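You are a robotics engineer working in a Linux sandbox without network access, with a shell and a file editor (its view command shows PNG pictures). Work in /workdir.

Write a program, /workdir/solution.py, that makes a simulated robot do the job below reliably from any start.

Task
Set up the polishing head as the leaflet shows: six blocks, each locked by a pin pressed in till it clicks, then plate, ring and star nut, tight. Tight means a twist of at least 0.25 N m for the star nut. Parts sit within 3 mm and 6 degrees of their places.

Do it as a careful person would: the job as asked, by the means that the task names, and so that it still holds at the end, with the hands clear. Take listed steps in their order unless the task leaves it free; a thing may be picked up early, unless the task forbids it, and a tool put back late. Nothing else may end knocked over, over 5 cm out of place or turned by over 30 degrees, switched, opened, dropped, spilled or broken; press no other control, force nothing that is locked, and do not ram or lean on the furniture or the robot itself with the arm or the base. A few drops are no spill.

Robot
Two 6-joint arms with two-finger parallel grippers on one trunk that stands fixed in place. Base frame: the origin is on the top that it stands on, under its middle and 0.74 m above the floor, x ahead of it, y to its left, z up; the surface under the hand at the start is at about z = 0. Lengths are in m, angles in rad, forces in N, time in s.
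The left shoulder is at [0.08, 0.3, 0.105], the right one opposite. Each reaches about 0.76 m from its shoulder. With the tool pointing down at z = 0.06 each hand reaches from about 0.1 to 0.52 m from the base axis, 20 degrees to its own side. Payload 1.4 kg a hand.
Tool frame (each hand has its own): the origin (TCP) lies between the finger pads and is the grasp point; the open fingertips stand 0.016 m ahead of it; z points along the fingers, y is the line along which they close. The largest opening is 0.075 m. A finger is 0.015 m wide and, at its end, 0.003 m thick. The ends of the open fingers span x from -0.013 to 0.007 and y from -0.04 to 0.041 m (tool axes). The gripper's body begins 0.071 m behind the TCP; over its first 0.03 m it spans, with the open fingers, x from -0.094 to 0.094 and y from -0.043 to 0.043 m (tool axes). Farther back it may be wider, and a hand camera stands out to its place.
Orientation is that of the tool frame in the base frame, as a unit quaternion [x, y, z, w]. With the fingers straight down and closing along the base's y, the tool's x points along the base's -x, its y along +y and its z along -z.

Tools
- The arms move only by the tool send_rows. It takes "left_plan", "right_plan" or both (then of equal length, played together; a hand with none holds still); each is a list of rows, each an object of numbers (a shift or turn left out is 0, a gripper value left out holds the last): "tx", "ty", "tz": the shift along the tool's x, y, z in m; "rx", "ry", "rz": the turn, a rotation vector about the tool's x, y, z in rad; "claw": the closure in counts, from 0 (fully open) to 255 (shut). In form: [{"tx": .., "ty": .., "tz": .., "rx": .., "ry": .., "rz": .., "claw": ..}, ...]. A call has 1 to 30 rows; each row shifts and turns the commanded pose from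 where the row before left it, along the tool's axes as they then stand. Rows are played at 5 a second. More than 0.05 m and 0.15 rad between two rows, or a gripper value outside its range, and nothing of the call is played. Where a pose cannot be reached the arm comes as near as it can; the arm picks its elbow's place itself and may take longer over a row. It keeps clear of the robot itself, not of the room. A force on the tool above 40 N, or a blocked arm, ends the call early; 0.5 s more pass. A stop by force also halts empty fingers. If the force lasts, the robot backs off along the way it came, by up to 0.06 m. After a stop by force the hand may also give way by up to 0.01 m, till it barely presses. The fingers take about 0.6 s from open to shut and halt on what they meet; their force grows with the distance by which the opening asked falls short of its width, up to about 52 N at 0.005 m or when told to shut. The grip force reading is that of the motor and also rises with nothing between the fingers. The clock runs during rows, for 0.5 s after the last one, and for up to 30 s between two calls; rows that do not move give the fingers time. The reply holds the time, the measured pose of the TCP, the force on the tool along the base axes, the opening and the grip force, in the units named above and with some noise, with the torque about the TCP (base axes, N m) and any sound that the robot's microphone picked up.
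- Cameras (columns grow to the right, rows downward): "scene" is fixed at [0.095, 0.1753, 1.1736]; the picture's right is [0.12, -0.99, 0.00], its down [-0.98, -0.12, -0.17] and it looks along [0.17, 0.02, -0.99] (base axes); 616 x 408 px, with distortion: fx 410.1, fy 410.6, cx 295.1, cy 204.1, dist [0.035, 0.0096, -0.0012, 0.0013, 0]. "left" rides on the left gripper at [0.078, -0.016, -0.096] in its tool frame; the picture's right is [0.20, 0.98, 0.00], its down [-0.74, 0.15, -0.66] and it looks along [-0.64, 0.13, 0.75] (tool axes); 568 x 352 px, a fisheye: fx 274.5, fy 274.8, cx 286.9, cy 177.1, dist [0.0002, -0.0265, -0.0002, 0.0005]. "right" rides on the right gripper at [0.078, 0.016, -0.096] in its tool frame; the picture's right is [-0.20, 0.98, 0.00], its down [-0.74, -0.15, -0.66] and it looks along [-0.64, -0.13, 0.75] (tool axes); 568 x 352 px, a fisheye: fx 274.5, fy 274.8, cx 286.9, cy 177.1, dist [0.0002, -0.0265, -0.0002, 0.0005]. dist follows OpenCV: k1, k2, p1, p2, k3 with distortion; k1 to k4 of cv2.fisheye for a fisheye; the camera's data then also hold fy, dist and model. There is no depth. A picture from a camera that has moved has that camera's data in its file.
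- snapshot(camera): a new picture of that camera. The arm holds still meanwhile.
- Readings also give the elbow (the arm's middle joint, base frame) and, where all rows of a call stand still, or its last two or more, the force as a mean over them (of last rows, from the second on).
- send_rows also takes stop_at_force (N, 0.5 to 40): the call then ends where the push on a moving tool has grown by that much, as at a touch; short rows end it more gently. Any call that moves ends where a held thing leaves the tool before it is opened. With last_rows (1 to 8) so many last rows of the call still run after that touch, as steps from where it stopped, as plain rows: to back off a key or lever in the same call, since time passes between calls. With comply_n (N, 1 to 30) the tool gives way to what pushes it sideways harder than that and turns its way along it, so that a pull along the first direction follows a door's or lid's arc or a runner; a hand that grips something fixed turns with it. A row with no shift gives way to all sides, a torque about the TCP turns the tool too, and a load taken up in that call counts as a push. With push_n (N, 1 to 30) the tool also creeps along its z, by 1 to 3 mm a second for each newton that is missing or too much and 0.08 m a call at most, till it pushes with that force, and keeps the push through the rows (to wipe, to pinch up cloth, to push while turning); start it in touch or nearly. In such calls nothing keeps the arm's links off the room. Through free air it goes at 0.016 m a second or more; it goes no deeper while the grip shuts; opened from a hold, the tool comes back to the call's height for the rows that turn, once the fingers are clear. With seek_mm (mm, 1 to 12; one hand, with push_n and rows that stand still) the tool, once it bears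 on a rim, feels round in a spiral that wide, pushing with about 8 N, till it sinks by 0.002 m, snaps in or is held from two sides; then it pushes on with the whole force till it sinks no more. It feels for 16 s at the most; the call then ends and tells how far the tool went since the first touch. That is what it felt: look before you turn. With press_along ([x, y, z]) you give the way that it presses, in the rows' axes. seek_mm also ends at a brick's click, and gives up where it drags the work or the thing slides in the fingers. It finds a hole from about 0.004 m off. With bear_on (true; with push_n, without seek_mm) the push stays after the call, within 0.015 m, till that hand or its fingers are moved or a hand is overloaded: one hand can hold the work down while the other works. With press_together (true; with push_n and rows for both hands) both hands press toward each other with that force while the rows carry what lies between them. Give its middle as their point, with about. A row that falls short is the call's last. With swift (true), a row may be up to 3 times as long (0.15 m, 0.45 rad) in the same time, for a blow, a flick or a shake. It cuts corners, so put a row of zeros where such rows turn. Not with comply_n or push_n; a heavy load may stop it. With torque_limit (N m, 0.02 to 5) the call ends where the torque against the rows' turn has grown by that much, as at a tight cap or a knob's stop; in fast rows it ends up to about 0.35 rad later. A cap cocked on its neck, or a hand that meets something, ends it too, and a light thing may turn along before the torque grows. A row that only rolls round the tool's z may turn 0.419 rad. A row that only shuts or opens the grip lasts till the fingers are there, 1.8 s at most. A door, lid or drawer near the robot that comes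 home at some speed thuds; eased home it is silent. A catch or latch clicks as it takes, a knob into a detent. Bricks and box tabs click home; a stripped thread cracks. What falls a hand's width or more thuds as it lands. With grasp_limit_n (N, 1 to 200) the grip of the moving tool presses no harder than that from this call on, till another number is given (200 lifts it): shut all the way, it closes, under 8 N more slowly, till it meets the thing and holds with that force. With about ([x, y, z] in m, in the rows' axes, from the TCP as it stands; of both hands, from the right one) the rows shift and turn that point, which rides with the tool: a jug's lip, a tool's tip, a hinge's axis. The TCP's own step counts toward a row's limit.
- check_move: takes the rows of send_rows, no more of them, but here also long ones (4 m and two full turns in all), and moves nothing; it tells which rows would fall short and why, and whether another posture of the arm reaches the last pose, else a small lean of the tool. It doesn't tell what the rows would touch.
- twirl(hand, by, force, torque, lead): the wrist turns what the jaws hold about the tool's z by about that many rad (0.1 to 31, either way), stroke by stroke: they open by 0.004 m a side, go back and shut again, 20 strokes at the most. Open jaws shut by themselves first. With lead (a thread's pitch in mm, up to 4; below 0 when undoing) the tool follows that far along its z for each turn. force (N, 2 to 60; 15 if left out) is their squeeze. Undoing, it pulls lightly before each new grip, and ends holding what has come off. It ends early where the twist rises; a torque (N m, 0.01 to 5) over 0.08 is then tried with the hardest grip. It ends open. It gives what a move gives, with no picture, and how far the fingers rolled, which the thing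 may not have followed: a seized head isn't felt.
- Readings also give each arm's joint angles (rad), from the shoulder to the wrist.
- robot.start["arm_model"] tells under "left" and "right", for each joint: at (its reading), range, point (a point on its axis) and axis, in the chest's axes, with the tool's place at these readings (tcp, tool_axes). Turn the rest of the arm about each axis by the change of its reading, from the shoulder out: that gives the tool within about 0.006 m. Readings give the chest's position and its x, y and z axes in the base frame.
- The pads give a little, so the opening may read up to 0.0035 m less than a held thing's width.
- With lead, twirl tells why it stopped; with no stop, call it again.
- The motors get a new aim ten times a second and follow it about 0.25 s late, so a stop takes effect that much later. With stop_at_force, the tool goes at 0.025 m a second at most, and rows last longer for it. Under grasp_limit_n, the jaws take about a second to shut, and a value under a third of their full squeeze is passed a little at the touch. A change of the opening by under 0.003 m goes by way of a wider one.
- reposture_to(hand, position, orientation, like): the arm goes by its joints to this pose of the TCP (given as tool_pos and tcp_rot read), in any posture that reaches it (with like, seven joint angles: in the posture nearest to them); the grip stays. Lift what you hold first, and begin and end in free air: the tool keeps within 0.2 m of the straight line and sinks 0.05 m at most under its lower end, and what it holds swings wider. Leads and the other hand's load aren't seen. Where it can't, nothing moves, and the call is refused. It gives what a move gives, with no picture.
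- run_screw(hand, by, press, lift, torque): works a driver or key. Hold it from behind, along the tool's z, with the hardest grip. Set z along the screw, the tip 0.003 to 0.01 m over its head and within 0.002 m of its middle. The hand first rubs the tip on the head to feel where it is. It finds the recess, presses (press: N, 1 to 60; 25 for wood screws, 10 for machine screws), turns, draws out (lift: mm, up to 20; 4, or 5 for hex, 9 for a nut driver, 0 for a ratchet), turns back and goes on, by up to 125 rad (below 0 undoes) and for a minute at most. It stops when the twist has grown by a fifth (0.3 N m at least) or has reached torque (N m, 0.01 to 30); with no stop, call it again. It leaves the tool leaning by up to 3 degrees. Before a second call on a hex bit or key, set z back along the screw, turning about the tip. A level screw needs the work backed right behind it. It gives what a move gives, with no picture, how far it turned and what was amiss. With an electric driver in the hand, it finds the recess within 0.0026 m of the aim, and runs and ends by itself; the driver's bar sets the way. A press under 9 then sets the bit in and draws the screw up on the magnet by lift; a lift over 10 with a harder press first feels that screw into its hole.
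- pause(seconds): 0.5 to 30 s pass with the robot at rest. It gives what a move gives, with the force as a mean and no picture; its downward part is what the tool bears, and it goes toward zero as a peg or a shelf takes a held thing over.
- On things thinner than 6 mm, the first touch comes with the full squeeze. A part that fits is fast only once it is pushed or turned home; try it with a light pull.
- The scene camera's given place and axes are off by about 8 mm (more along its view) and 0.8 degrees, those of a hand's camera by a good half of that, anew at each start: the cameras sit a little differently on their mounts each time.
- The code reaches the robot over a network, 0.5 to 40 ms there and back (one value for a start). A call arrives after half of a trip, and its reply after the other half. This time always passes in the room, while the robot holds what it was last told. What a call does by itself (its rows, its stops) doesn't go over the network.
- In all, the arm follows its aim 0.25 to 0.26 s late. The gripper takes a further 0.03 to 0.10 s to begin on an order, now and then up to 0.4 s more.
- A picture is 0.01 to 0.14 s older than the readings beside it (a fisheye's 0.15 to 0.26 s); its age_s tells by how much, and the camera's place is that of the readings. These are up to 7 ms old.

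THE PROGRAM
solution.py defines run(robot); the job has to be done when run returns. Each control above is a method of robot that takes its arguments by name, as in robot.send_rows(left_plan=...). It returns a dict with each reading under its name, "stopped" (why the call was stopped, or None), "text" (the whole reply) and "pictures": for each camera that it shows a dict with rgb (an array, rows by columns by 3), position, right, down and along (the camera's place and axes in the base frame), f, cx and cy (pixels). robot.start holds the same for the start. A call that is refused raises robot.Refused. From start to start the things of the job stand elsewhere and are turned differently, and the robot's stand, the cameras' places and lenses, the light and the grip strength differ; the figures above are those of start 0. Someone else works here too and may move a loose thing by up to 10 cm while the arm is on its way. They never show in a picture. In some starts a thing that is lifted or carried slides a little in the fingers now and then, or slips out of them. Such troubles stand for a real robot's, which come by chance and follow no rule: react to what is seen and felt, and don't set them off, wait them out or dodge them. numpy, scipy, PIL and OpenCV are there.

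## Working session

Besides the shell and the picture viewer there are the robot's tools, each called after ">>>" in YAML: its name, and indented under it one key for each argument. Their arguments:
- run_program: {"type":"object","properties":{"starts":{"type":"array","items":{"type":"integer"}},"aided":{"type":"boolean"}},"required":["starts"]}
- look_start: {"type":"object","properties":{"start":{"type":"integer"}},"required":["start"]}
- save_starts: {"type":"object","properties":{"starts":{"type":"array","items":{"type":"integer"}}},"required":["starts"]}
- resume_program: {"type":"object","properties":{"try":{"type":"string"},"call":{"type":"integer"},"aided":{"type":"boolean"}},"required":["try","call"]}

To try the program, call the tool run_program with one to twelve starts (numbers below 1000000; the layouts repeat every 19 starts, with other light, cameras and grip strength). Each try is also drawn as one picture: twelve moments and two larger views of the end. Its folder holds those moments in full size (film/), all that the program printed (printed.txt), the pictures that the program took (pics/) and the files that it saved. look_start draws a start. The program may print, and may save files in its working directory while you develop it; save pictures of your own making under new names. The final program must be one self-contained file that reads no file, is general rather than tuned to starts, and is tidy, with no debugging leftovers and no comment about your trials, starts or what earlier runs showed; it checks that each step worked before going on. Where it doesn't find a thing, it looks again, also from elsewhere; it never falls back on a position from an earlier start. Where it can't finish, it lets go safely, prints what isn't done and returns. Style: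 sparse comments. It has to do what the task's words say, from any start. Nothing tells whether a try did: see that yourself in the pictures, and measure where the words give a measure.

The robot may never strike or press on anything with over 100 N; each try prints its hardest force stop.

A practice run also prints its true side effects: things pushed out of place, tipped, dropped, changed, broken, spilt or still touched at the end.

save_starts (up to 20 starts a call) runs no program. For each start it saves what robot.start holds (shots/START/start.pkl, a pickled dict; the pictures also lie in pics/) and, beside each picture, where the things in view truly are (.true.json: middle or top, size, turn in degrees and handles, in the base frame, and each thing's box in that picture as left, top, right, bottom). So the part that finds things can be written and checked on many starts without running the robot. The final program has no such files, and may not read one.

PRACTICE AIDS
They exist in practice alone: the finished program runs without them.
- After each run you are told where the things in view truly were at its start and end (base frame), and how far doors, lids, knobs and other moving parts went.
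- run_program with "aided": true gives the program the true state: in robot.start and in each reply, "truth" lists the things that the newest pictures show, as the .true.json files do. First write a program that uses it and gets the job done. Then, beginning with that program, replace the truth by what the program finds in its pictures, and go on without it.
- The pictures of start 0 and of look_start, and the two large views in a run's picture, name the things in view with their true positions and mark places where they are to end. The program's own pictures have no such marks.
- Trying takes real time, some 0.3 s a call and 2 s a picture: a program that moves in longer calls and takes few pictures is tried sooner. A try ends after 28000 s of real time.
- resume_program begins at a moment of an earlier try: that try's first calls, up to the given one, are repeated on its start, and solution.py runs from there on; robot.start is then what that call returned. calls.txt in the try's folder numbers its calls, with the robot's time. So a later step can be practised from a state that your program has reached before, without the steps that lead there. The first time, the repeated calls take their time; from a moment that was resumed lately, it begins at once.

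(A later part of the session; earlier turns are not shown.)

```bash
cd /workdir; cat src/a_geometry.py src/b_vision.py src/c_shapes.py
```

```text
"""Sets up the polishing head: six blocks, six lock pins, clamp plate, water ring and star nut."""
import functools
import itertools
import time
from types import SimpleNamespace

import cv2
import numpy as np
from scipy.optimize import least_squares, linear_sum_assignment
from scipy.spatial import ConvexHull
from scipy.spatial.transform import Rotation

MM = 0.001
DEG = np.pi / 180
UP = np.array([0.0, 0.0, 1.0])
DOWN = np.diag([-1.0, 1.0, -1.0])


# ---------------------------------------------------------------- poses

def rx(a):
    c, s = np.cos(a), np.sin(a)
    return np.array([[1, 0, 0], [0, c, -s], [0, s, c]])


def ry(a):
    c, s = np.cos(a), np.sin(a)
    return np.array([[c, 0, s], [0, 1, 0], [-s, 0, c]])


def rz(a):
    c, s = np.cos(a), np.sin(a)
    return np.array([[c, -s, 0], [s, c, 0], [0, 0, 1]])


def rot(v):
    return cv2.Rodrigues(np.array(v, float))[0]


def rotvec(R):
    s = np.array([R[2, 1] - R[1, 2], R[0, 2] - R[2, 0], R[1, 0] - R[0, 1]]) / 2
    sine, cosine = np.linalg.norm(s), (np.trace(R) - 1) / 2
    if cosine < -0.9:
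        return Rotation.from_matrix(R).as_rotvec()
    return s * (np.arctan2(sine, cosine) / sine if sine > 1e-12 else 1.0)


def frame(R, p):
    T = np.eye(4)
    T[:3, :3], T[:3, 3] = R, p
    return T


def shift(x=0.0, y=0.0, z=0.0):
    return frame(np.eye(3), [x, y, z])


def upright(p, yaw=0.0):
    return frame(rz(yaw), p)


def inv(T):
    return frame(T[:3, :3].T, -T[:3, :3].T @ T[:3, 3])


def apply(T, X):
    return np.asarray(X) @ T[:3, :3].T + T[:3, 3]


def twist(x):
    return frame(rot(x[3:]), x[:3])


def untwist(T):
    return np.r_[T[:3, 3], rotvec(T[:3, :3])]


def adjoint(T):
    R, A = T[:3, :3], np.zeros((6, 6))
    A[:3, :3], A[3:, 3:], A[:3, 3:] = R, R, np.cross(T[:3, 3], R.T).T
    return A


def between(A, B, share):
    return frame(A[:3, :3] @ rot(share * rotvec(A[:3, :3].T @ B[:3, :3])), A[:3, 3] + share * (B[:3, 3] - A[:3, 3]))


def unit(v):
    return v / (np.linalg.norm(v, axis=-1, keepdims=True) + 1e-12)


def wrap(a, period=2 * np.pi):
    return (a + period / 2) % period - period / 2


def yaw_of(T):
    return np.arctan2(T[1, 0] - T[0, 1], T[0, 0] + T[1, 1])


def lean_of(T):
    return np.arccos(np.clip(T[2, 2], -1, 1))


def apart(A, B):
    return np.linalg.norm(A[:2, 3] - B[:2, 3])


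def tool(p, yaw, tilt=0.0, roll=0.0):
    """Tool pose with the fingers down, the camera looking along yaw and the fingers swung ahead by tilt."""
    return frame(rz(yaw) @ rx(roll) @ ry(-tilt) @ DOWN, p)


# ---------------------------------------------------------------- arm kinematics

SIDE = {'left': 1.0, 'right': -1.0}
UPPER_ARM, FOREARM, WRIST_DROP, ELBOW_BEND = 0.264, 0.2522, 0.074, 0.2403
WRIST_TO_TCP = np.array([0.044, 0.0, 0.1662])
LOW = np.array([-2.58, -1.53, 0.035, -1.535, -1.535, -2.059])
HIGH = np.array([2.58, 2.05, 3.05, 1.535, 1.535, 2.059])


def arm_base(hand):
    return np.array([0.06, 0.3 * SIDE[hand], 0.105])


def chain(q, hand):
    """Shoulder, elbow, forearm end, wrist centre and the tool pose."""
    A = rz(q[0])
    shoulder = arm_base(hand) + 0.02 * A[:, 0]
    elbow = shoulder + UPPER_ARM * A @ ry(q[1])[:, 2]
    end = elbow + FOREARM * A @ ry(q[1] + q[2] - ELBOW_BEND)[:, 2]
    A = A @ ry(q[1] + q[2] + q[3] - np.pi)
    wrist = end - WRIST_DROP * A[:, 2]
    R = A @ rx(q[4]) @ rz(q[5]) @ DOWN
    return shoulder, elbow, end, wrist, frame(R, wrist + R @ WRIST_TO_TCP)


def fk(q, hand):
    return chain(q, hand)[4]


def joint_twists(q, hand):
    """How the tool moves in its own frame for each joint's turn."""
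    back = inv(fk(q, hand))
    return np.array([untwist(back @ fk(q + step, hand)) for step in 1e-5 * np.eye(6)]).T / 1e-5


def ik(T, hand):
    """Joint angles for a tool pose or a stack of them; not a number where there are none."""
    R = T[..., :3, :3]
    x, y, z = np.moveaxis(T[..., :3, 3] - R @ WRIST_TO_TCP - arm_base(hand), -1, 0)
    pan = np.arctan2(y, x)
    c, s = np.cos(pan), np.sin(pan)
    across = c[..., None] * R[..., 1, :] - s[..., None] * R[..., 0, :]
    pitch = np.arctan2(-c * R[..., 0, 2] - s * R[..., 1, 2], -R[..., 2, 2])
    x, z = np.hypot(x, y) - 0.02 + WRIST_DROP * np.sin(pitch), z + WRIST_DROP * np.cos(pitch)
    c = (x * x + z * z - UPPER_ARM ** 2 - FOREARM ** 2) / (2 * UPPER_ARM * FOREARM)
    bend = np.arccos(np.where(abs(c) > 1, np.nan, c))
    lift = np.arctan2(x, z) - np.arctan2(FOREARM * np.sin(bend), UPPER_ARM + FOREARM * c)
    elbow = bend + ELBOW_BEND
    return np.stack([pan, lift, elbow, pitch + np.pi - lift - elbow, np.arcsin(np.clip(across[..., 2], -1, 1)),
                     np.arctan2(-across[..., 0], across[..., 1])], -1)
# ---------------------------------------------------------------- pictures

# Weights on red, green and blue that are high inside a surface of that finish and low around it.
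FINISH = {
    'blue': (-1.0, 0.0, 1.0), 'steel': (1.0, 0.0, -1.0), 'red': (1.0, -0.8, -0.2), 'yellow': (0.5, 0.4, -0.9),
    'amber': (0.1, 0.8, -1.0), 'black': (-0.45, -0.45, 0.0), 'any': (0.0, 0.0, 0.0),
}


class View:
    """One picture with its lens; points are given in the camera's frame."""

    def __init__(self, picture):
        self.rgb = np.asarray(picture['rgb'], np.float32)[..., :3]
        self.h, self.w = self.rgb.shape[:2]
        U, _, V = np.linalg.svd(np.c_[picture['right'], picture['down'], picture['along']])
        self.given = frame(U @ V, picture['position'])
        self.f = np.array([picture['f'], picture.get('fy', picture['f'])], float)
        self.c = np.array([picture['cx'], picture['cy']], float)
        self.k = np.r_[np.asarray(picture.get('dist', ()), float), np.zeros(5)]
        self.fisheye = picture.get('model') == 'fisheye'

    def project(self, X):
        k = self.k
        if self.fisheye:
            r = np.hypot(X[:, 0], X[:, 1]) + 1e-12
            t = np.arctan2(r, X[:, 2])
            u = t * t
            return X[:, :2] * (t * (1 + u * (k[0] + u * (k[1] + u * (k[2] + u * k[3])))) / r)[:, None] * self.f + self.c
        x, y = (X[:, :2] / np.maximum(X[:, 2:], 0.02)).T
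        u = x * x + y * y
        g = 1 + u * (k[0] + u * (k[1] + u * k[4]))
        return np.c_[x * g + 2 * k[2] * x * y + k[3] * (u + 2 * x * x),
                     y * g + 2 * k[3] * x * y + k[2] * (u + 2 * y * y)] * self.f + self.c

    def rays(self, uv):
        uv = np.asarray(uv, float).reshape(-1, 2)
        m, k = (uv - self.c) / self.f, self.k
        if self.fisheye:
            d = np.linalg.norm(m, axis=1) + 1e-12
            t = d
            for _ in range(8):
                u = t * t
                t = d / (1 + u * (k[0] + u * (k[1] + u * (k[2] + u * k[3]))))
            return np.c_[m * (np.sin(t) / d)[:, None], np.cos(t)]
        X = np.c_[m, np.ones(len(m))]
        for _ in range(6):
            X[:, :2] += (uv - self.project(X)) / self.f
        return unit(X)

    def shows(self, X, border=4):
        uv = self.project(X)
        inside = (uv > border).all(1) & (uv < [self.w - 1 - border, self.h - 1 - border]).all(1)
        return inside & (unit(X)[:, 2] > 0.5)

    def colours(self, uv):
        flat = uv.reshape(-1, uv.shape[-2], 2).astype(np.float32)
        out = cv2.remap(self.rgb, flat[..., 0], flat[..., 1], cv2.INTER_CUBIC, borderMode=cv2.BORDER_REPLICATE)
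        return out.reshape(uv.shape[:-1] + (3,))

    def find_edges(self, uv, normal, weights, reach):
        """Offset along each normal to where the weighted colour falls most steeply, and that fall."""
        s = np.arange(-reach - 1.5, reach + 1.51, 0.5)
        along = np.c_[-normal[:, 1], normal[:, 0]][:, None]
        at = uv[:, None] + s[None, :, None] * normal[:, None]
        profile = sum(self.colours(at + k * along) for k in (-1, 0, 1)) / 3
        change, s = profile[:, :-3] - profile[:, 3:], (s[:-3] + s[3:]) / 2
        fall = np.where(weights.any(1)[:, None], np.einsum('ijk,ik->ij', change, weights), np.linalg.norm(change, axis=2))
        a, b, c = fall[:, :-2], fall[:, 1:-1], fall[:, 2:]
        merit = b * ((b >= a) & (b > c)) * np.exp(-0.5 * (s[1:-1] / (reach + 0.5)) ** 2)
        k, i = np.arange(len(uv)), merit.argmax(1)
        a, b, c = a[k, i], b[k, i], c[k, i]
        return s[i + 1] + np.clip(0.25 * (a - c) / np.minimum(a - 2 * b + c, -1e-6), -0.25, 0.25), b * (merit[k, i] > 0)


class Piece:
    """A convex solid. Its outline is matched where it lies at or above the height `above`."""

    def __init__(self, points, finish=None, above=-1.0, hole=False):
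        self.points, self.finish, self.above, self.hole = np.asarray(points, float), finish, above, hole
        self.planes = np.unique(ConvexHull(self.points).equations.round(7), axis=0)
        self.low, self.high = self.points.min(0)[:, None], self.points.max(0)[:, None]
        self.centre = (self.low + self.high)[:, 0] / 2
        self.radius = np.linalg.norm(self.points - self.centre, axis=1).max()

    def outline(self, eye, spacing):
        """Points on the outline seen from the eye, with their tangents and outward directions."""
        n = self.planes[np.argmax(self.planes[:, :3] @ eye + self.planes[:, 3]), :3]
        d = self.points - eye
        a = unit(np.cross(n, [0.36, 0.48, 0.8]))
        flat = d / np.maximum(-d @ n, 1e-4)[:, None] @ np.c_[a, np.cross(n, a)]
        i = cv2.convexHull(((flat - flat.mean(0)) * 1000).astype(np.float32), returnPoints=False)[:, 0]
        j = np.roll(i, -1)
        arc = np.linalg.norm(unit(d[j]) - unit(d[i]), axis=1) + 1e-9
        ends = np.cumsum(arc)
        s = np.arange(spacing / 2, ends[-1], spacing)
        k = np.searchsorted(ends, s)
        left = (ends[k] - s) / arc[k]
        out = unit(np.cross(d[i], d[j]))
        out *= -np.sign(out @ (self.points.mean(0) - eye))[:, None]
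        corners = ends[(out * np.roll(out, -1, 0)).sum(1) < 0.75]
        smooth = (abs(wrap(s[:, None] - corners, ends[-1])) > 0.006).all(1)
        X = self.points[i[k]] * left[:, None] + self.points[j[k]] * (1 - left[:, None])
        keep = smooth & (X[:, 2] >= self.above - 1e-6)
        self.last = (i[k][keep], j[k][keep], left[keep])  #DEV
        return X[keep], unit(self.points[j[k]] - self.points[i[k]])[keep], out[k][keep]

    def entry(self, eye, directions):
        """Distance from the eye at which each ray enters the solid, infinite for a miss."""
        to = self.centre - eye
        along = directions @ to
        near = np.flatnonzero((to @ to - along ** 2 < self.radius ** 2) & (along > -self.radius))
        t = np.full(len(directions), np.inf)
        if len(near):
            slope = directions[near] @ self.planes[:, :3].T
            hit = -(self.planes[:, :3] @ eye + self.planes[:, 3]) / np.where(abs(slope) < 1e-9, 1e-9, slope)
            enter = np.where(slope < 0, hit, 0).max(1)
            t[near] = np.where(enter < np.where(slope >= 0, hit, np.inf).min(1), enter, np.inf)
        return t

    def gap(self, X):
        """Lower bound of the distance from points to the solid, negative inside."""
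        return (X @ self.planes[:, :3].T + self.planes[:, 3]).max(1)


def placed(pieces, T):
    return [(piece, T) for piece in pieces]


def edge_samples(view, T, pieces, scene, spacing=3.0, clearance=2.5):
    """Outline points of the pieces at pose T that are in view and hidden by nothing in the scene."""
    eye = inv(T)[:3, 3]
    shown = [piece for piece in pieces if piece.finish and not (piece.hole and eye[2] < piece.centre[2] + 0.02)]
    parts = [piece.outline(eye, spacing / view.f[0]) for piece in shown]
    X, tangent, out = (np.vstack(column) for column in zip(*parts))
    owner = np.concatenate([np.full(len(part[0]), k) for k, part in enumerate(parts)])
    Y = apply(T, X)
    ok = view.shows(Y)
    index = np.flatnonzero(ok)
    X, Y, tangent, out, owner = X[ok], Y[ok], tangent[ok] @ T[:3, :3].T, out[ok] @ T[:3, :3].T, owner[ok]
    n, depth = len(X), np.linalg.norm(Y, axis=1)
    rays = np.vstack([unit(unit(Y) + k * clearance / view.f[0] * out) for k in (-1, 1)])
    finish = np.array([piece.finish for piece in shown])[owner]
    hole = np.array([piece.hole for piece in shown])[owner]
    ok = np.ones(n, bool)
    for piece, P in placed(pieces, T) + scene:
        if piece.hole:
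            continue
        t = piece.entry(inv(P)[:3, 3], rays @ P[:3, :3])
        other = owner != (shown.index(piece) if P is T and piece in shown else -1)
        front = np.minimum(t[:n], t[n:]) < depth * (1 - 0.02 * hole) - 2.5 * MM
        blends = (finish == piece.finish) | ((finish == 'steel') & (piece.finish != 'blue'))
        ok &= ~(other & (front | (blends & np.isfinite(t[n:]) & ~hole)))
    Y, tangent, out = Y[ok], tangent[ok], out[ok]
    uv = view.project(Y)
    step = unit(view.project(Y + 1e-4 * tangent) - uv)
    normal = np.c_[-step[:, 1], step[:, 0]]
    normal *= np.sign((normal * (view.project(Y + 1e-4 * out) - uv)).sum(1))[:, None]
    return SimpleNamespace(X=X[ok], uv=uv, normal=normal, tangent=tangent, out=out, finish=finish[ok], hole=hole[ok],
                           index=index[ok], shown=shown)


def match_edges(view, samples, reach, least=7.0):
    """Model points that found an edge, and the planes through the camera on which these edges lie."""
    if len(samples.X) == 0:
        return np.zeros(0, bool), np.zeros((0, 3))
    weights = np.array([FINISH[name] for name in samples.finish])
    offset, fall = view.find_edges(samples.uv, samples.normal, weights, reach)
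    planes = unit(np.cross(view.rays(samples.uv + offset[:, None] * samples.normal), samples.tangent))
    planes *= np.sign((planes * samples.out).sum(1))[:, None]
    return fall > least, planes


def fit_pose(view, pieces, T0, spread, scene=(), reaches=(6, 3, 2), start=None):
    """Pose in the camera's frame that lays the outlines on the picture's edges.

    spread: what the guess T0 may be off by, as six deviations or a covariance in the thing's own frame."""
    spread = np.asarray(spread, float)
    W = np.diag(spread ** -2.0) if spread.ndim == 1 else np.linalg.inv(spread)
    T = T0 if start is None else start
    fit = SimpleNamespace(T=T, share=0.0, count=0, seen=0, info=np.zeros((6, 6)), strain=0.0)
    for reach in reaches:
        samples = edge_samples(view, T, pieces, list(scene), 3.0 if reach < 8 else 5.0)
        found, planes = match_edges(view, samples, reach)
        if found.sum() < 8:
            return fit
        X, planes, scale = samples.X[found], planes[found], max(0.45, reach / 3.5)
        for step in range(5):
            Y = apply(T, X)
            gain = view.f[0] / np.linalg.norm(Y, axis=1)
            r = (planes * Y).sum(1) * gain
            local = planes @ T[:3, :3]
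            J = np.c_[local, np.cross(X, local)] * gain[:, None]
            soft = scale * (2 if step < 2 else 1)
            w = 0.25 / scale ** 2 / (1 + (r / soft) ** 2) ** 1.5
            info = J.T @ (J * w[:, None])
            T = T @ twist(-np.linalg.solve(info + W, J.T @ (w * r) + W @ untwist(inv(T0) @ T)))
    good = abs(r) < 0.9
    off = untwist(inv(T0) @ T)
    return SimpleNamespace(T=T, share=good.sum() / len(found), count=int(good.sum()), seen=len(found), info=info,
                           strain=float(np.sqrt(off @ W @ off)), samples=samples, found=found, planes=planes, r=r)


# ---------------------------------------------------------------- shapes (given in mm)

DISC_TOP, DISC_RADIUS, SLOT_RADIUS, SOCKET_RADIUS = 31.5 * MM, 143 * MM, 82 * MM, 129.74 * MM
SOCKET_TOP, STUD_TOP, PEG_LENGTH = 11.26 * MM, 47.3 * MM, 9.07 * MM
HOLDER_HALF, PIN_IN_HOLDER = np.array([75, 46]) * MM, 4.7 * MM


def turned(profile, sides=32, at=(0, 0)):
    a = np.arange(sides) * 2 * np.pi / sides
    return np.vstack([np.c_[at[0] + r * np.cos(a), at[1] + r * np.sin(a), np.full(sides, z)] for r, z in profile]) * MM


def wedge(x0, w0, x1, w1, z0, z1):
    return np.array([[x, s * w, z] for x, w in ((x0, w0), (x1, w1)) for s in (-1, 1) for z in (z0, z1)]) * MM


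def bore(radius, z, at=(0, 0)):
    return Piece(turned([(radius, z - 0.01), (radius, z)], 24, at), 'black', hole=True)


def head_pieces():
    pieces = [Piece(turned([(143, -10), (143, 0)], 120), 'blue', 0),
              Piece(turned([(43.33, 0), (43.33, 7.41)], 60), 'steel', 7.41 * MM),
              Piece(turned([(5.9, 0), (5.9, 47.3)], 12))]
    for k in range(6):
        A = upright([0, 0, 0], k * np.pi / 3)
        at = 129.74 * A[:2, 0]
        pieces += [Piece(turned([(9.02, 0), (9.02, 11.26)], 32, at), 'steel', SOCKET_TOP), bore(4.0, 11.26, at)]
        for side in (-1, 1):
            rail = [[x, side * y + w, z] for x, y in ((52.17, 21.18), (117.88, 27.23)) for w in (-1.78, 1.78) for z in (0, 8.76)]
            pieces.append(Piece(apply(A, np.array(rail) * MM), 'steel', 8.76 * MM))
    return pieces


def nut_pieces():
    lobes = [Piece(turned([(5.9, 0), (5.9, 15.2), (5.2, 15.9)], 20, 15 * rz(k * np.pi / 3)[:2, 0]), 'black') for k in range(6)]
    return [Piece(turned([(16.05, 0), (16.05, 16)], 48), 'black'), bore(6.27, 16)] + lobes


SHAPES = {
    'head': head_pieces(),
    'block': [Piece(wedge(-38, 17.78, 38, 24.67, 0, 10.24), 'black'), Piece(wedge(-27.7, 18.1, 27.7, 21.1, 10.24, 57.25), 'red')],
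    'pin': [Piece(turned([(3.5, 0), (3.5, 9.07)], 12)), Piece(turned([(13.5, 9.07), (13.5, 11.67), (8.93, 14)]), 'yellow'),
            Piece(turned([(8.93, 14), (8.9, 30.7), (8.06, 32.66), (6.1, 33.5)]), 'yellow')],
    'plate': [Piece(turned([(51, 0), (51, 3.5)], 64), 'any'), Piece(turned([(18, 3.5), (18, 16)])), bore(6.45, 16)],
    'ring': [Piece(turned([(19.8, 0), (19.8, 10.9)], 48), 'amber'), bore(6.2, 10.9)],
    'nut': nut_pieces(),
    'holder': [Piece(wedge(-75, 46, 75, 46, 0, 14), 'black')],
}

# One finger, level by level from its tip: z, back edge, inner face and outer face. Its front edge is straight.
FINGER = [(13.4, -3.5, -0.65, 1.95), (6.5, -12.1, -0.25, 3.3), (-3.8, -22.2, 0.35, 4.3), (-41, -55.4, 2.5, 19.75), (-71, -94, 2.5, 32)]


def finger_levels(width, side):
    return np.array([[[x, side * (width / MM / 2 + y), z] for x, y in
                      ((6.3 + z / 64, inner), (6.3 + z / 64, outer), (back, 0.4 * inner + 0.6 * outer), (back, inner))]
                     for z, back, inner, outer in FINGER]) * MM


@functools.cache
def finger_pieces(width):
    pieces = [Piece(wedge(-94, 60, 8, 60, -101, -60))]
    for side in (-1, 1):
        levels = finger_levels(width, side)
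        pieces += [Piece(np.vstack(levels[k:k + 2]), 'black', -39 * MM) for k in range(len(levels) - 1)]
    return pieces


def box_points(low, high, spacing):
    axes = [np.linspace(a, b, int((b - a) / spacing) + 2) for a, b in zip(low, high)]
    X = np.array(list(itertools.product(*axes)))
    return X[((X == low) | (X == high)).any(1)] * MM


@functools.cache
def hand_points(hand, width):
    """Points all over the fingers, the gripper's body, its camera and the wrist, in the tool's frame."""
    points = [box_points((-94, -45, -101), (8, 45, -65), 18), box_points((-80, -36, -260), (-8, 36, -101), 40),
              box_points((60, -17, -130), (96, 17, -78), 16) - [0, 16 * MM * SIDE[hand], 0]]
    for side in (-1, 1):
        levels = finger_levels(width, side)
        levels[0, :, 2] = 15 * MM
        for low, high in zip(levels, levels[1:]):
            for share in np.linspace(0, 1, int((low[0, 2] - high[0, 2]) / (5 * MM)) + 1, endpoint=False):
                ring = low + share * (high - low)
                points.append(np.linspace(ring[1], ring[2], int((ring[1, 0] - ring[2, 0]) / (10 * MM)) + 2))
                points.append(ring[[0, 3]])
    return np.vstack(points)


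@functools.cache
def load_points(kind):
    points = []
    for piece in SHAPES[kind]:
        corners = piece.points[::1 if len(piece.points) < 10 else 3]
        pairs = itertools.combinations(corners, 2) if len(corners) == 8 else []
        points += [corners] + [np.linspace(a, b, 8) for a, b in pairs]
    return np.vstack(points)
```

```bash
cd /workdir; cat src/d_estimate.py src/e_arm.py
```

```text
# ---------------------------------------------------------------- what is known, and how well

def spread(sideways, height, lean, yaw):
    """Six deviations of a pose from mm and degrees."""
    return np.array([sideways * MM, sideways * MM, height * MM, lean * DEG, lean * DEG, yaw * DEG])


class Estimate:
    """One Kalman filter over the errors of the arms, the cameras and the things."""

    def __init__(self):
        self.P, self.nodes = np.zeros((0, 0)), []

    def add(self, node, deviations):
        node.estimate, node.span = self, slice(len(self.P), len(self.P) + len(deviations))
        self.P = np.pad(self.P, (0, len(deviations)))
        self.nodes.append(node)
        self.loosen(node.span, deviations)

    def loosen(self, span, deviations, keep=1.0):
        """Keeps that share of these errors and adds new ones."""
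        self.P[span] *= keep
        self.P[:, span] *= keep
        self.P[span, span] += np.diag(np.square(deviations))

    def update(self, H, info, pull, certain=True):
        PH = self.P @ H.T
        gain = PH @ np.linalg.inv(np.eye(len(H)) + info @ H @ PH)
        step = gain @ pull
        if certain:
            self.P -= gain @ info @ PH.T
            self.P = (self.P + self.P.T) / 2
        for node in self.nodes:
            node.nudge(step[node.span])


class Body:
    """Something whose pose is estimated, lying on the table or riding on a parent."""

    def __init__(self, estimate, T, deviations, parent=None, kind=None):
        self.T, self.parent, self.kind = T, parent, kind
        estimate.add(self, deviations)

    @property
    def pose(self):
        return self.T if self.parent is None else self.parent.pose @ self.T

    @property
    def pieces(self):
        return finger_pieces(round(self.parent.width, 4)) if self.kind == 'fingers' else SHAPES[self.kind]

    def carried(self):
        if self.parent is None:
            return np.zeros((6, len(self.estimate.P)))
        return adjoint(inv(self.T)) @ self.parent.jacobian()

    def jacobian(self):
        J = self.carried()
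        J[:, self.span] += np.eye(6)
        return J

    def nudge(self, step):
        self.T = self.T @ twist(step)

    def loosen(self, deviations):
        self.estimate.loosen(self.span, deviations)

    def put(self, T, deviations, parent=None):
        self.T, self.parent = T, parent
        self.estimate.loosen(self.span, deviations, keep=0.0)

    def attach(self, parent):
        pose, J, A = self.pose, self.jacobian(), np.eye(len(self.estimate.P))
        self.T, self.parent = pose if parent is None else inv(parent.pose) @ pose, parent
        A[self.span] = J - self.carried()
        self.estimate.P = A @ self.estimate.P @ A.T
# ---------------------------------------------------------------- the arms

OPEN = 0.075
FRICTION = np.array([[-0.28, -0.83, -1.0, -0.75, -0.65, -0.58], [0.28, 0.68, 0.72, 0.62, 0.6, 0.58]]) * DEG
BACKLASH = np.array([0.12, 0.1, 0.1, 0.08, 0.08, 0.06]) * DEG
WEIGHT = {'block': 1.5, 'pin': 0.3, 'plate': 3.0, 'ring': 0.6, 'nut': 0.3}
STIFFNESS = np.array([80.0, 80.0, 80.0, 10.0, 10.0, 10.0])
GEAR_GIVE = 0.06
LOCAL_ERROR, LOCAL_RANGE = 0.25 * DEG, 40 * DEG


class Trouble(Exception):
    """A step could not be done as planned."""


class Arm:
    """Moves in the joints' own readings. The true joints differ by offsets, sag and a local error, all estimated."""

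    def __init__(self, robot, estimate, hand):
        self.robot, self.hand = robot, hand
        self.errors = np.r_[np.zeros(6), np.zeros(4), np.zeros(6)]
        estimate.add(self, np.r_[np.full(6, 2.2 * DEG), np.full(4, 0.03), np.full(6, LOCAL_ERROR)])
        self.q, self.snapped = None, False
        self.read(robot.start)
        self.command, self.aim, self.bearing = self.q, fk(self.q, hand), np.zeros(6)
        self.drag, self.held = np.zeros((2, 6)), None
        reading = frame(Rotation.from_quat(robot.start[hand + '_tcp_rot']).as_matrix(), robot.start[hand + '_tool_pos'])
        mount = inv(reading) @ View(robot.start['pictures'][hand]).given
        self.camera = Body(estimate, mount, spread(4, 4, 0.4, 0.4), self)
        self.fingers = Body(estimate, np.eye(4), np.zeros(6), self, 'fingers')

    def read(self, reply):
        a, s = reply[self.hand + '_joint angles'], SIDE[self.hand]
        q = np.array([-s * a[0], a[1], a[3], a[4], s * (a[5] - np.pi / 2), s * a[6]])
        if self.q is not None:
            keep = np.exp(-np.linalg.norm(q - self.q) / LOCAL_RANGE)
            self.errors[10:] *= keep
            self.estimate.loosen(slice(self.span.stop - 6, self.span.stop), np.full(6, LOCAL_ERROR * np.sqrt(1 - keep ** 2)), keep)
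        self.q, self.reply = q, reply
        self.width = reply[self.hand + '_grip_width']
        self.force = np.array(reply.get(self.hand + '_mean force', reply[self.hand + '_ft_force']))

    def error_terms(self, q):
        _, lift, elbow, wrist, sway, _ = np.moveaxis(q, -1, 0)
        forearm = np.sin(lift + elbow - ELBOW_BEND) - 1
        terms = np.broadcast_to(np.c_[np.eye(6), np.zeros((6, 4)), np.eye(6)], q.shape + (16,)).copy()
        for k, sag in enumerate(((np.sin(lift) + forearm) / 2, forearm, -np.sin(lift + elbow + wrist), np.sin(sway))):
            terms[..., 1 + k, 6 + k] = sag
        return terms

    def true_joints(self, q):
        return q + self.error_terms(q) @ self.errors

    def slack(self, q, lag):
        """What the gears give under the torque that lag and gravity put on them."""
        q = self.true_joints(q)
        gravity = np.array([0, -0.055, -0.05, 0.185 * np.sin(q[1:4].sum() - np.pi), 0.113 * np.sin(q[4]), 0])
        return GEAR_GIVE * lag + BACKLASH * (np.tanh((lag + gravity) / (0.15 * DEG)) + [0, 1, 1, 0, 0, 0])

    @property
    def links(self):
        return self.q - self.slack(self.q, self.command - self.q)

    @property
    def pose(self):
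        return fk(self.true_joints(self.links), self.hand)

    def jacobian(self):
        J = np.zeros((6, len(self.estimate.P)))
        J[:, self.span] = joint_twists(self.true_joints(self.q), self.hand) @ self.error_terms(self.q)
        return J

    def nudge(self, step):
        self.errors += step

    def joints_for(self, T):
        """The joint readings at which the tool truly has this pose."""
        q = ik(T, self.hand)
        return q - self.error_terms(q) @ self.errors

    def outline(self, width=None):
        """Points all over the hand and what it holds."""
        points = hand_points(self.hand, round(width or self.width, 3))
        return np.vstack([points, apply(self.held.T, load_points(self.held.kind))]) if self.held else points

    def call(self, name, **arguments):
        reply = getattr(self.robot, name)(**arguments)
        self.read(reply)
        self.snapped |= any('heard' in line and ('snap' in line or 'click' in line) for line in reply['text'].splitlines())
        return reply

    def rows(self, commands):
        rows = []
        for q in commands:
            start, T = self.aim, fk(q, self.hand)
            step = untwist(inv(start) @ T)
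            n = int(max(np.linalg.norm(step[:3]) / 0.048, np.linalg.norm(step[3:]) / 0.145)) + 1
            for k in range(1, n + 1):
                step = untwist(inv(self.aim) @ between(start, T, k / n)).round(4)
                self.aim = self.aim @ twist(step)
                rows.append(dict(zip(('tx', 'ty', 'tz', 'rx', 'ry', 'rz'), step.tolist())))
        return rows

    def play(self, commands, check=False, **stops):
        rows = self.rows(commands)
        self.command = commands[-1]
        for first in range(0, len(rows), 30):
            plan = {self.hand + '_plan': rows[first:first + 30]}
            if check and 'fall short' in self.robot.check_move(**plan)['text']:
                self.resume()
                raise Trouble(f'the {self.hand} arm cannot go that way')
            reply = self.call('send_rows', **plan, **stops)
            if reply['stopped'] or 'out of reach' in reply['text']:
                self.resume()
                if stops:
                    break
                raise Trouble(f'the {self.hand} arm was stopped')
        return reply

    def resume(self):
        """Sets the command, unknown after a stop, to where the arm is."""
        self.aim = T = fk(self.q, self.hand)
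        self.command, self.bearing = self.q, np.zeros(6)
        self.call('reposture_to', hand=self.hand, position=T[:3, 3].tolist(), like=list(self.reply[self.hand + '_joint angles']),
                  orientation=Rotation.from_matrix(T[:3, :3]).as_quat().tolist())

    def band(self, q):
        """How far each joint trails its command, either way. The shoulder's friction grows with its load."""
        return np.sort(FRICTION * [1, 1 + np.sin(q[1]), 1, 1, 1, 1] + self.drag, 0)

    def follow(self, path, push=None, rest=3, **options):
        """Plays a joint path with commands that run ahead by what friction holds back.

        push: the further lead that exerts a force at the end. Without it the way is free and the friction is learned."""
        start, last = self.q, self.links
        lead, commands, run = self.command - self.q - self.bearing, [], np.zeros(6)
        self.drag *= np.exp(-(np.linalg.norm(path[-1] - start) / LOCAL_RANGE) ** 2)
        bearing = np.zeros(6) if push is None else push.copy()
        if self.held:
            bearing += self.bear(WEIGHT[self.held.kind] * UP, self.held.T[:3, 3], path[-1])
        for q, extra in zip(path, np.linspace(self.bearing, bearing, len(path) + 1)[1:]):
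            lead = np.clip(lead + 10 * (q - last), *self.band(q))
            run = np.where(run * (q - last) >= 0, run, 0) + q - last
            commands.append(np.clip(q + lead + extra + self.slack(q, lead + extra), LOW + 0.004, HIGH - 0.004))
            last = q
        self.bearing = bearing
        reply = self.play(commands + commands[-1:] * rest, **options)
        if push is None and rest > 1:
            side = np.array([[-1], [1]])
            slid = (side * run > 0.25 * DEG) & (abs(self.q - start) > 0.15 * DEG)
            error = slid * np.clip(self.command - self.q - bearing - self.band(last), -1.5 * DEG, 1.5 * DEG)
            self.drag = np.clip(self.drag + 0.5 * error, -1.5 * DEG, 1.5 * DEG)
        return reply

    def bear(self, force, point, q=None):
        """The lead of the command at which a point of the tool exerts this force."""
        return self.motion(point, q)[:3].T @ force / STIFFNESS

    def line(self, T, step=0.012, start=None):
        start = self.pose if start is None else start
        size = untwist(inv(start) @ T)
        n = int(max(np.linalg.norm(size[:3]) / step, np.linalg.norm(size[3:]) / (5 * step))) + 1
        path = self.joints_for(np.array([between(start, T, k / n) for k in range(1, n + 1)]))
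        if np.isnan(path).any():
            raise Trouble(f'the {self.hand} arm cannot reach that far')
        return list(path)

    def glide(self, T, step=0.012, push=None, rest=3, **options):
        return self.follow(self.line(T, step), push, rest, **options)

    def miss(self, T, point=np.zeros(3)):
        """What is left to go for a point of the tool, and the turn that is left, in the base frame."""
        pose = self.pose
        return np.r_[apply(T, point) - apply(pose, point), rotvec(T[:3, :3] @ pose[:3, :3].T)]

    def motion(self, point, q=None):
        """How a point of the tool shifts and turns in the base frame for each joint's turn."""
        q = self.true_joints(self.q if q is None else q)
        return np.kron(np.eye(2), fk(q, self.hand)[:3, :3]) @ adjoint(shift(*-point)) @ joint_twists(q, self.hand)

    def settle(self, T, tolerance, point=np.zeros(3), tries=4):
        """Works off what friction left. Shoulder and elbow move by jerks, so the wrist does the fine part."""
        for _ in range(tries):
            miss = self.miss(T, point)
            if np.linalg.norm(miss / tolerance) < 1.3:
                return True
            A, b = self.motion(point) / tolerance[:, None], miss / tolerance
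            for free in ([0, 3, 4, 5], [0, 1, 3, 4, 5], [0, 1, 2, 3, 4, 5]):
                step = np.zeros(6)
                step[free] = np.linalg.solve(A[:, free].T @ A[:, free] + np.eye(len(free)) / (1.5 * DEG) ** 2, A[:, free].T @ b)
                if np.linalg.norm(A @ step - b) < 0.8:
                    break
            self.follow([self.links + step])
        return np.linalg.norm(self.miss(T, point) / tolerance) < 1.3

    def press(self, force, **options):
        """Lets the robot push straight down by itself, then takes the command over again."""
        along = self.pose[:3, :3].T @ -UP
        self.call('send_rows', **{self.hand + '_plan': [{}] * 8}, push_n=force, press_along=along.tolist(), **options)
        self.resume()

    def claw(self, width):
        self.call('send_rows', **{self.hand + '_plan': [{'claw': round(255 * (1 - np.clip(width / OPEN, 0, 1)))}, {}]})
```

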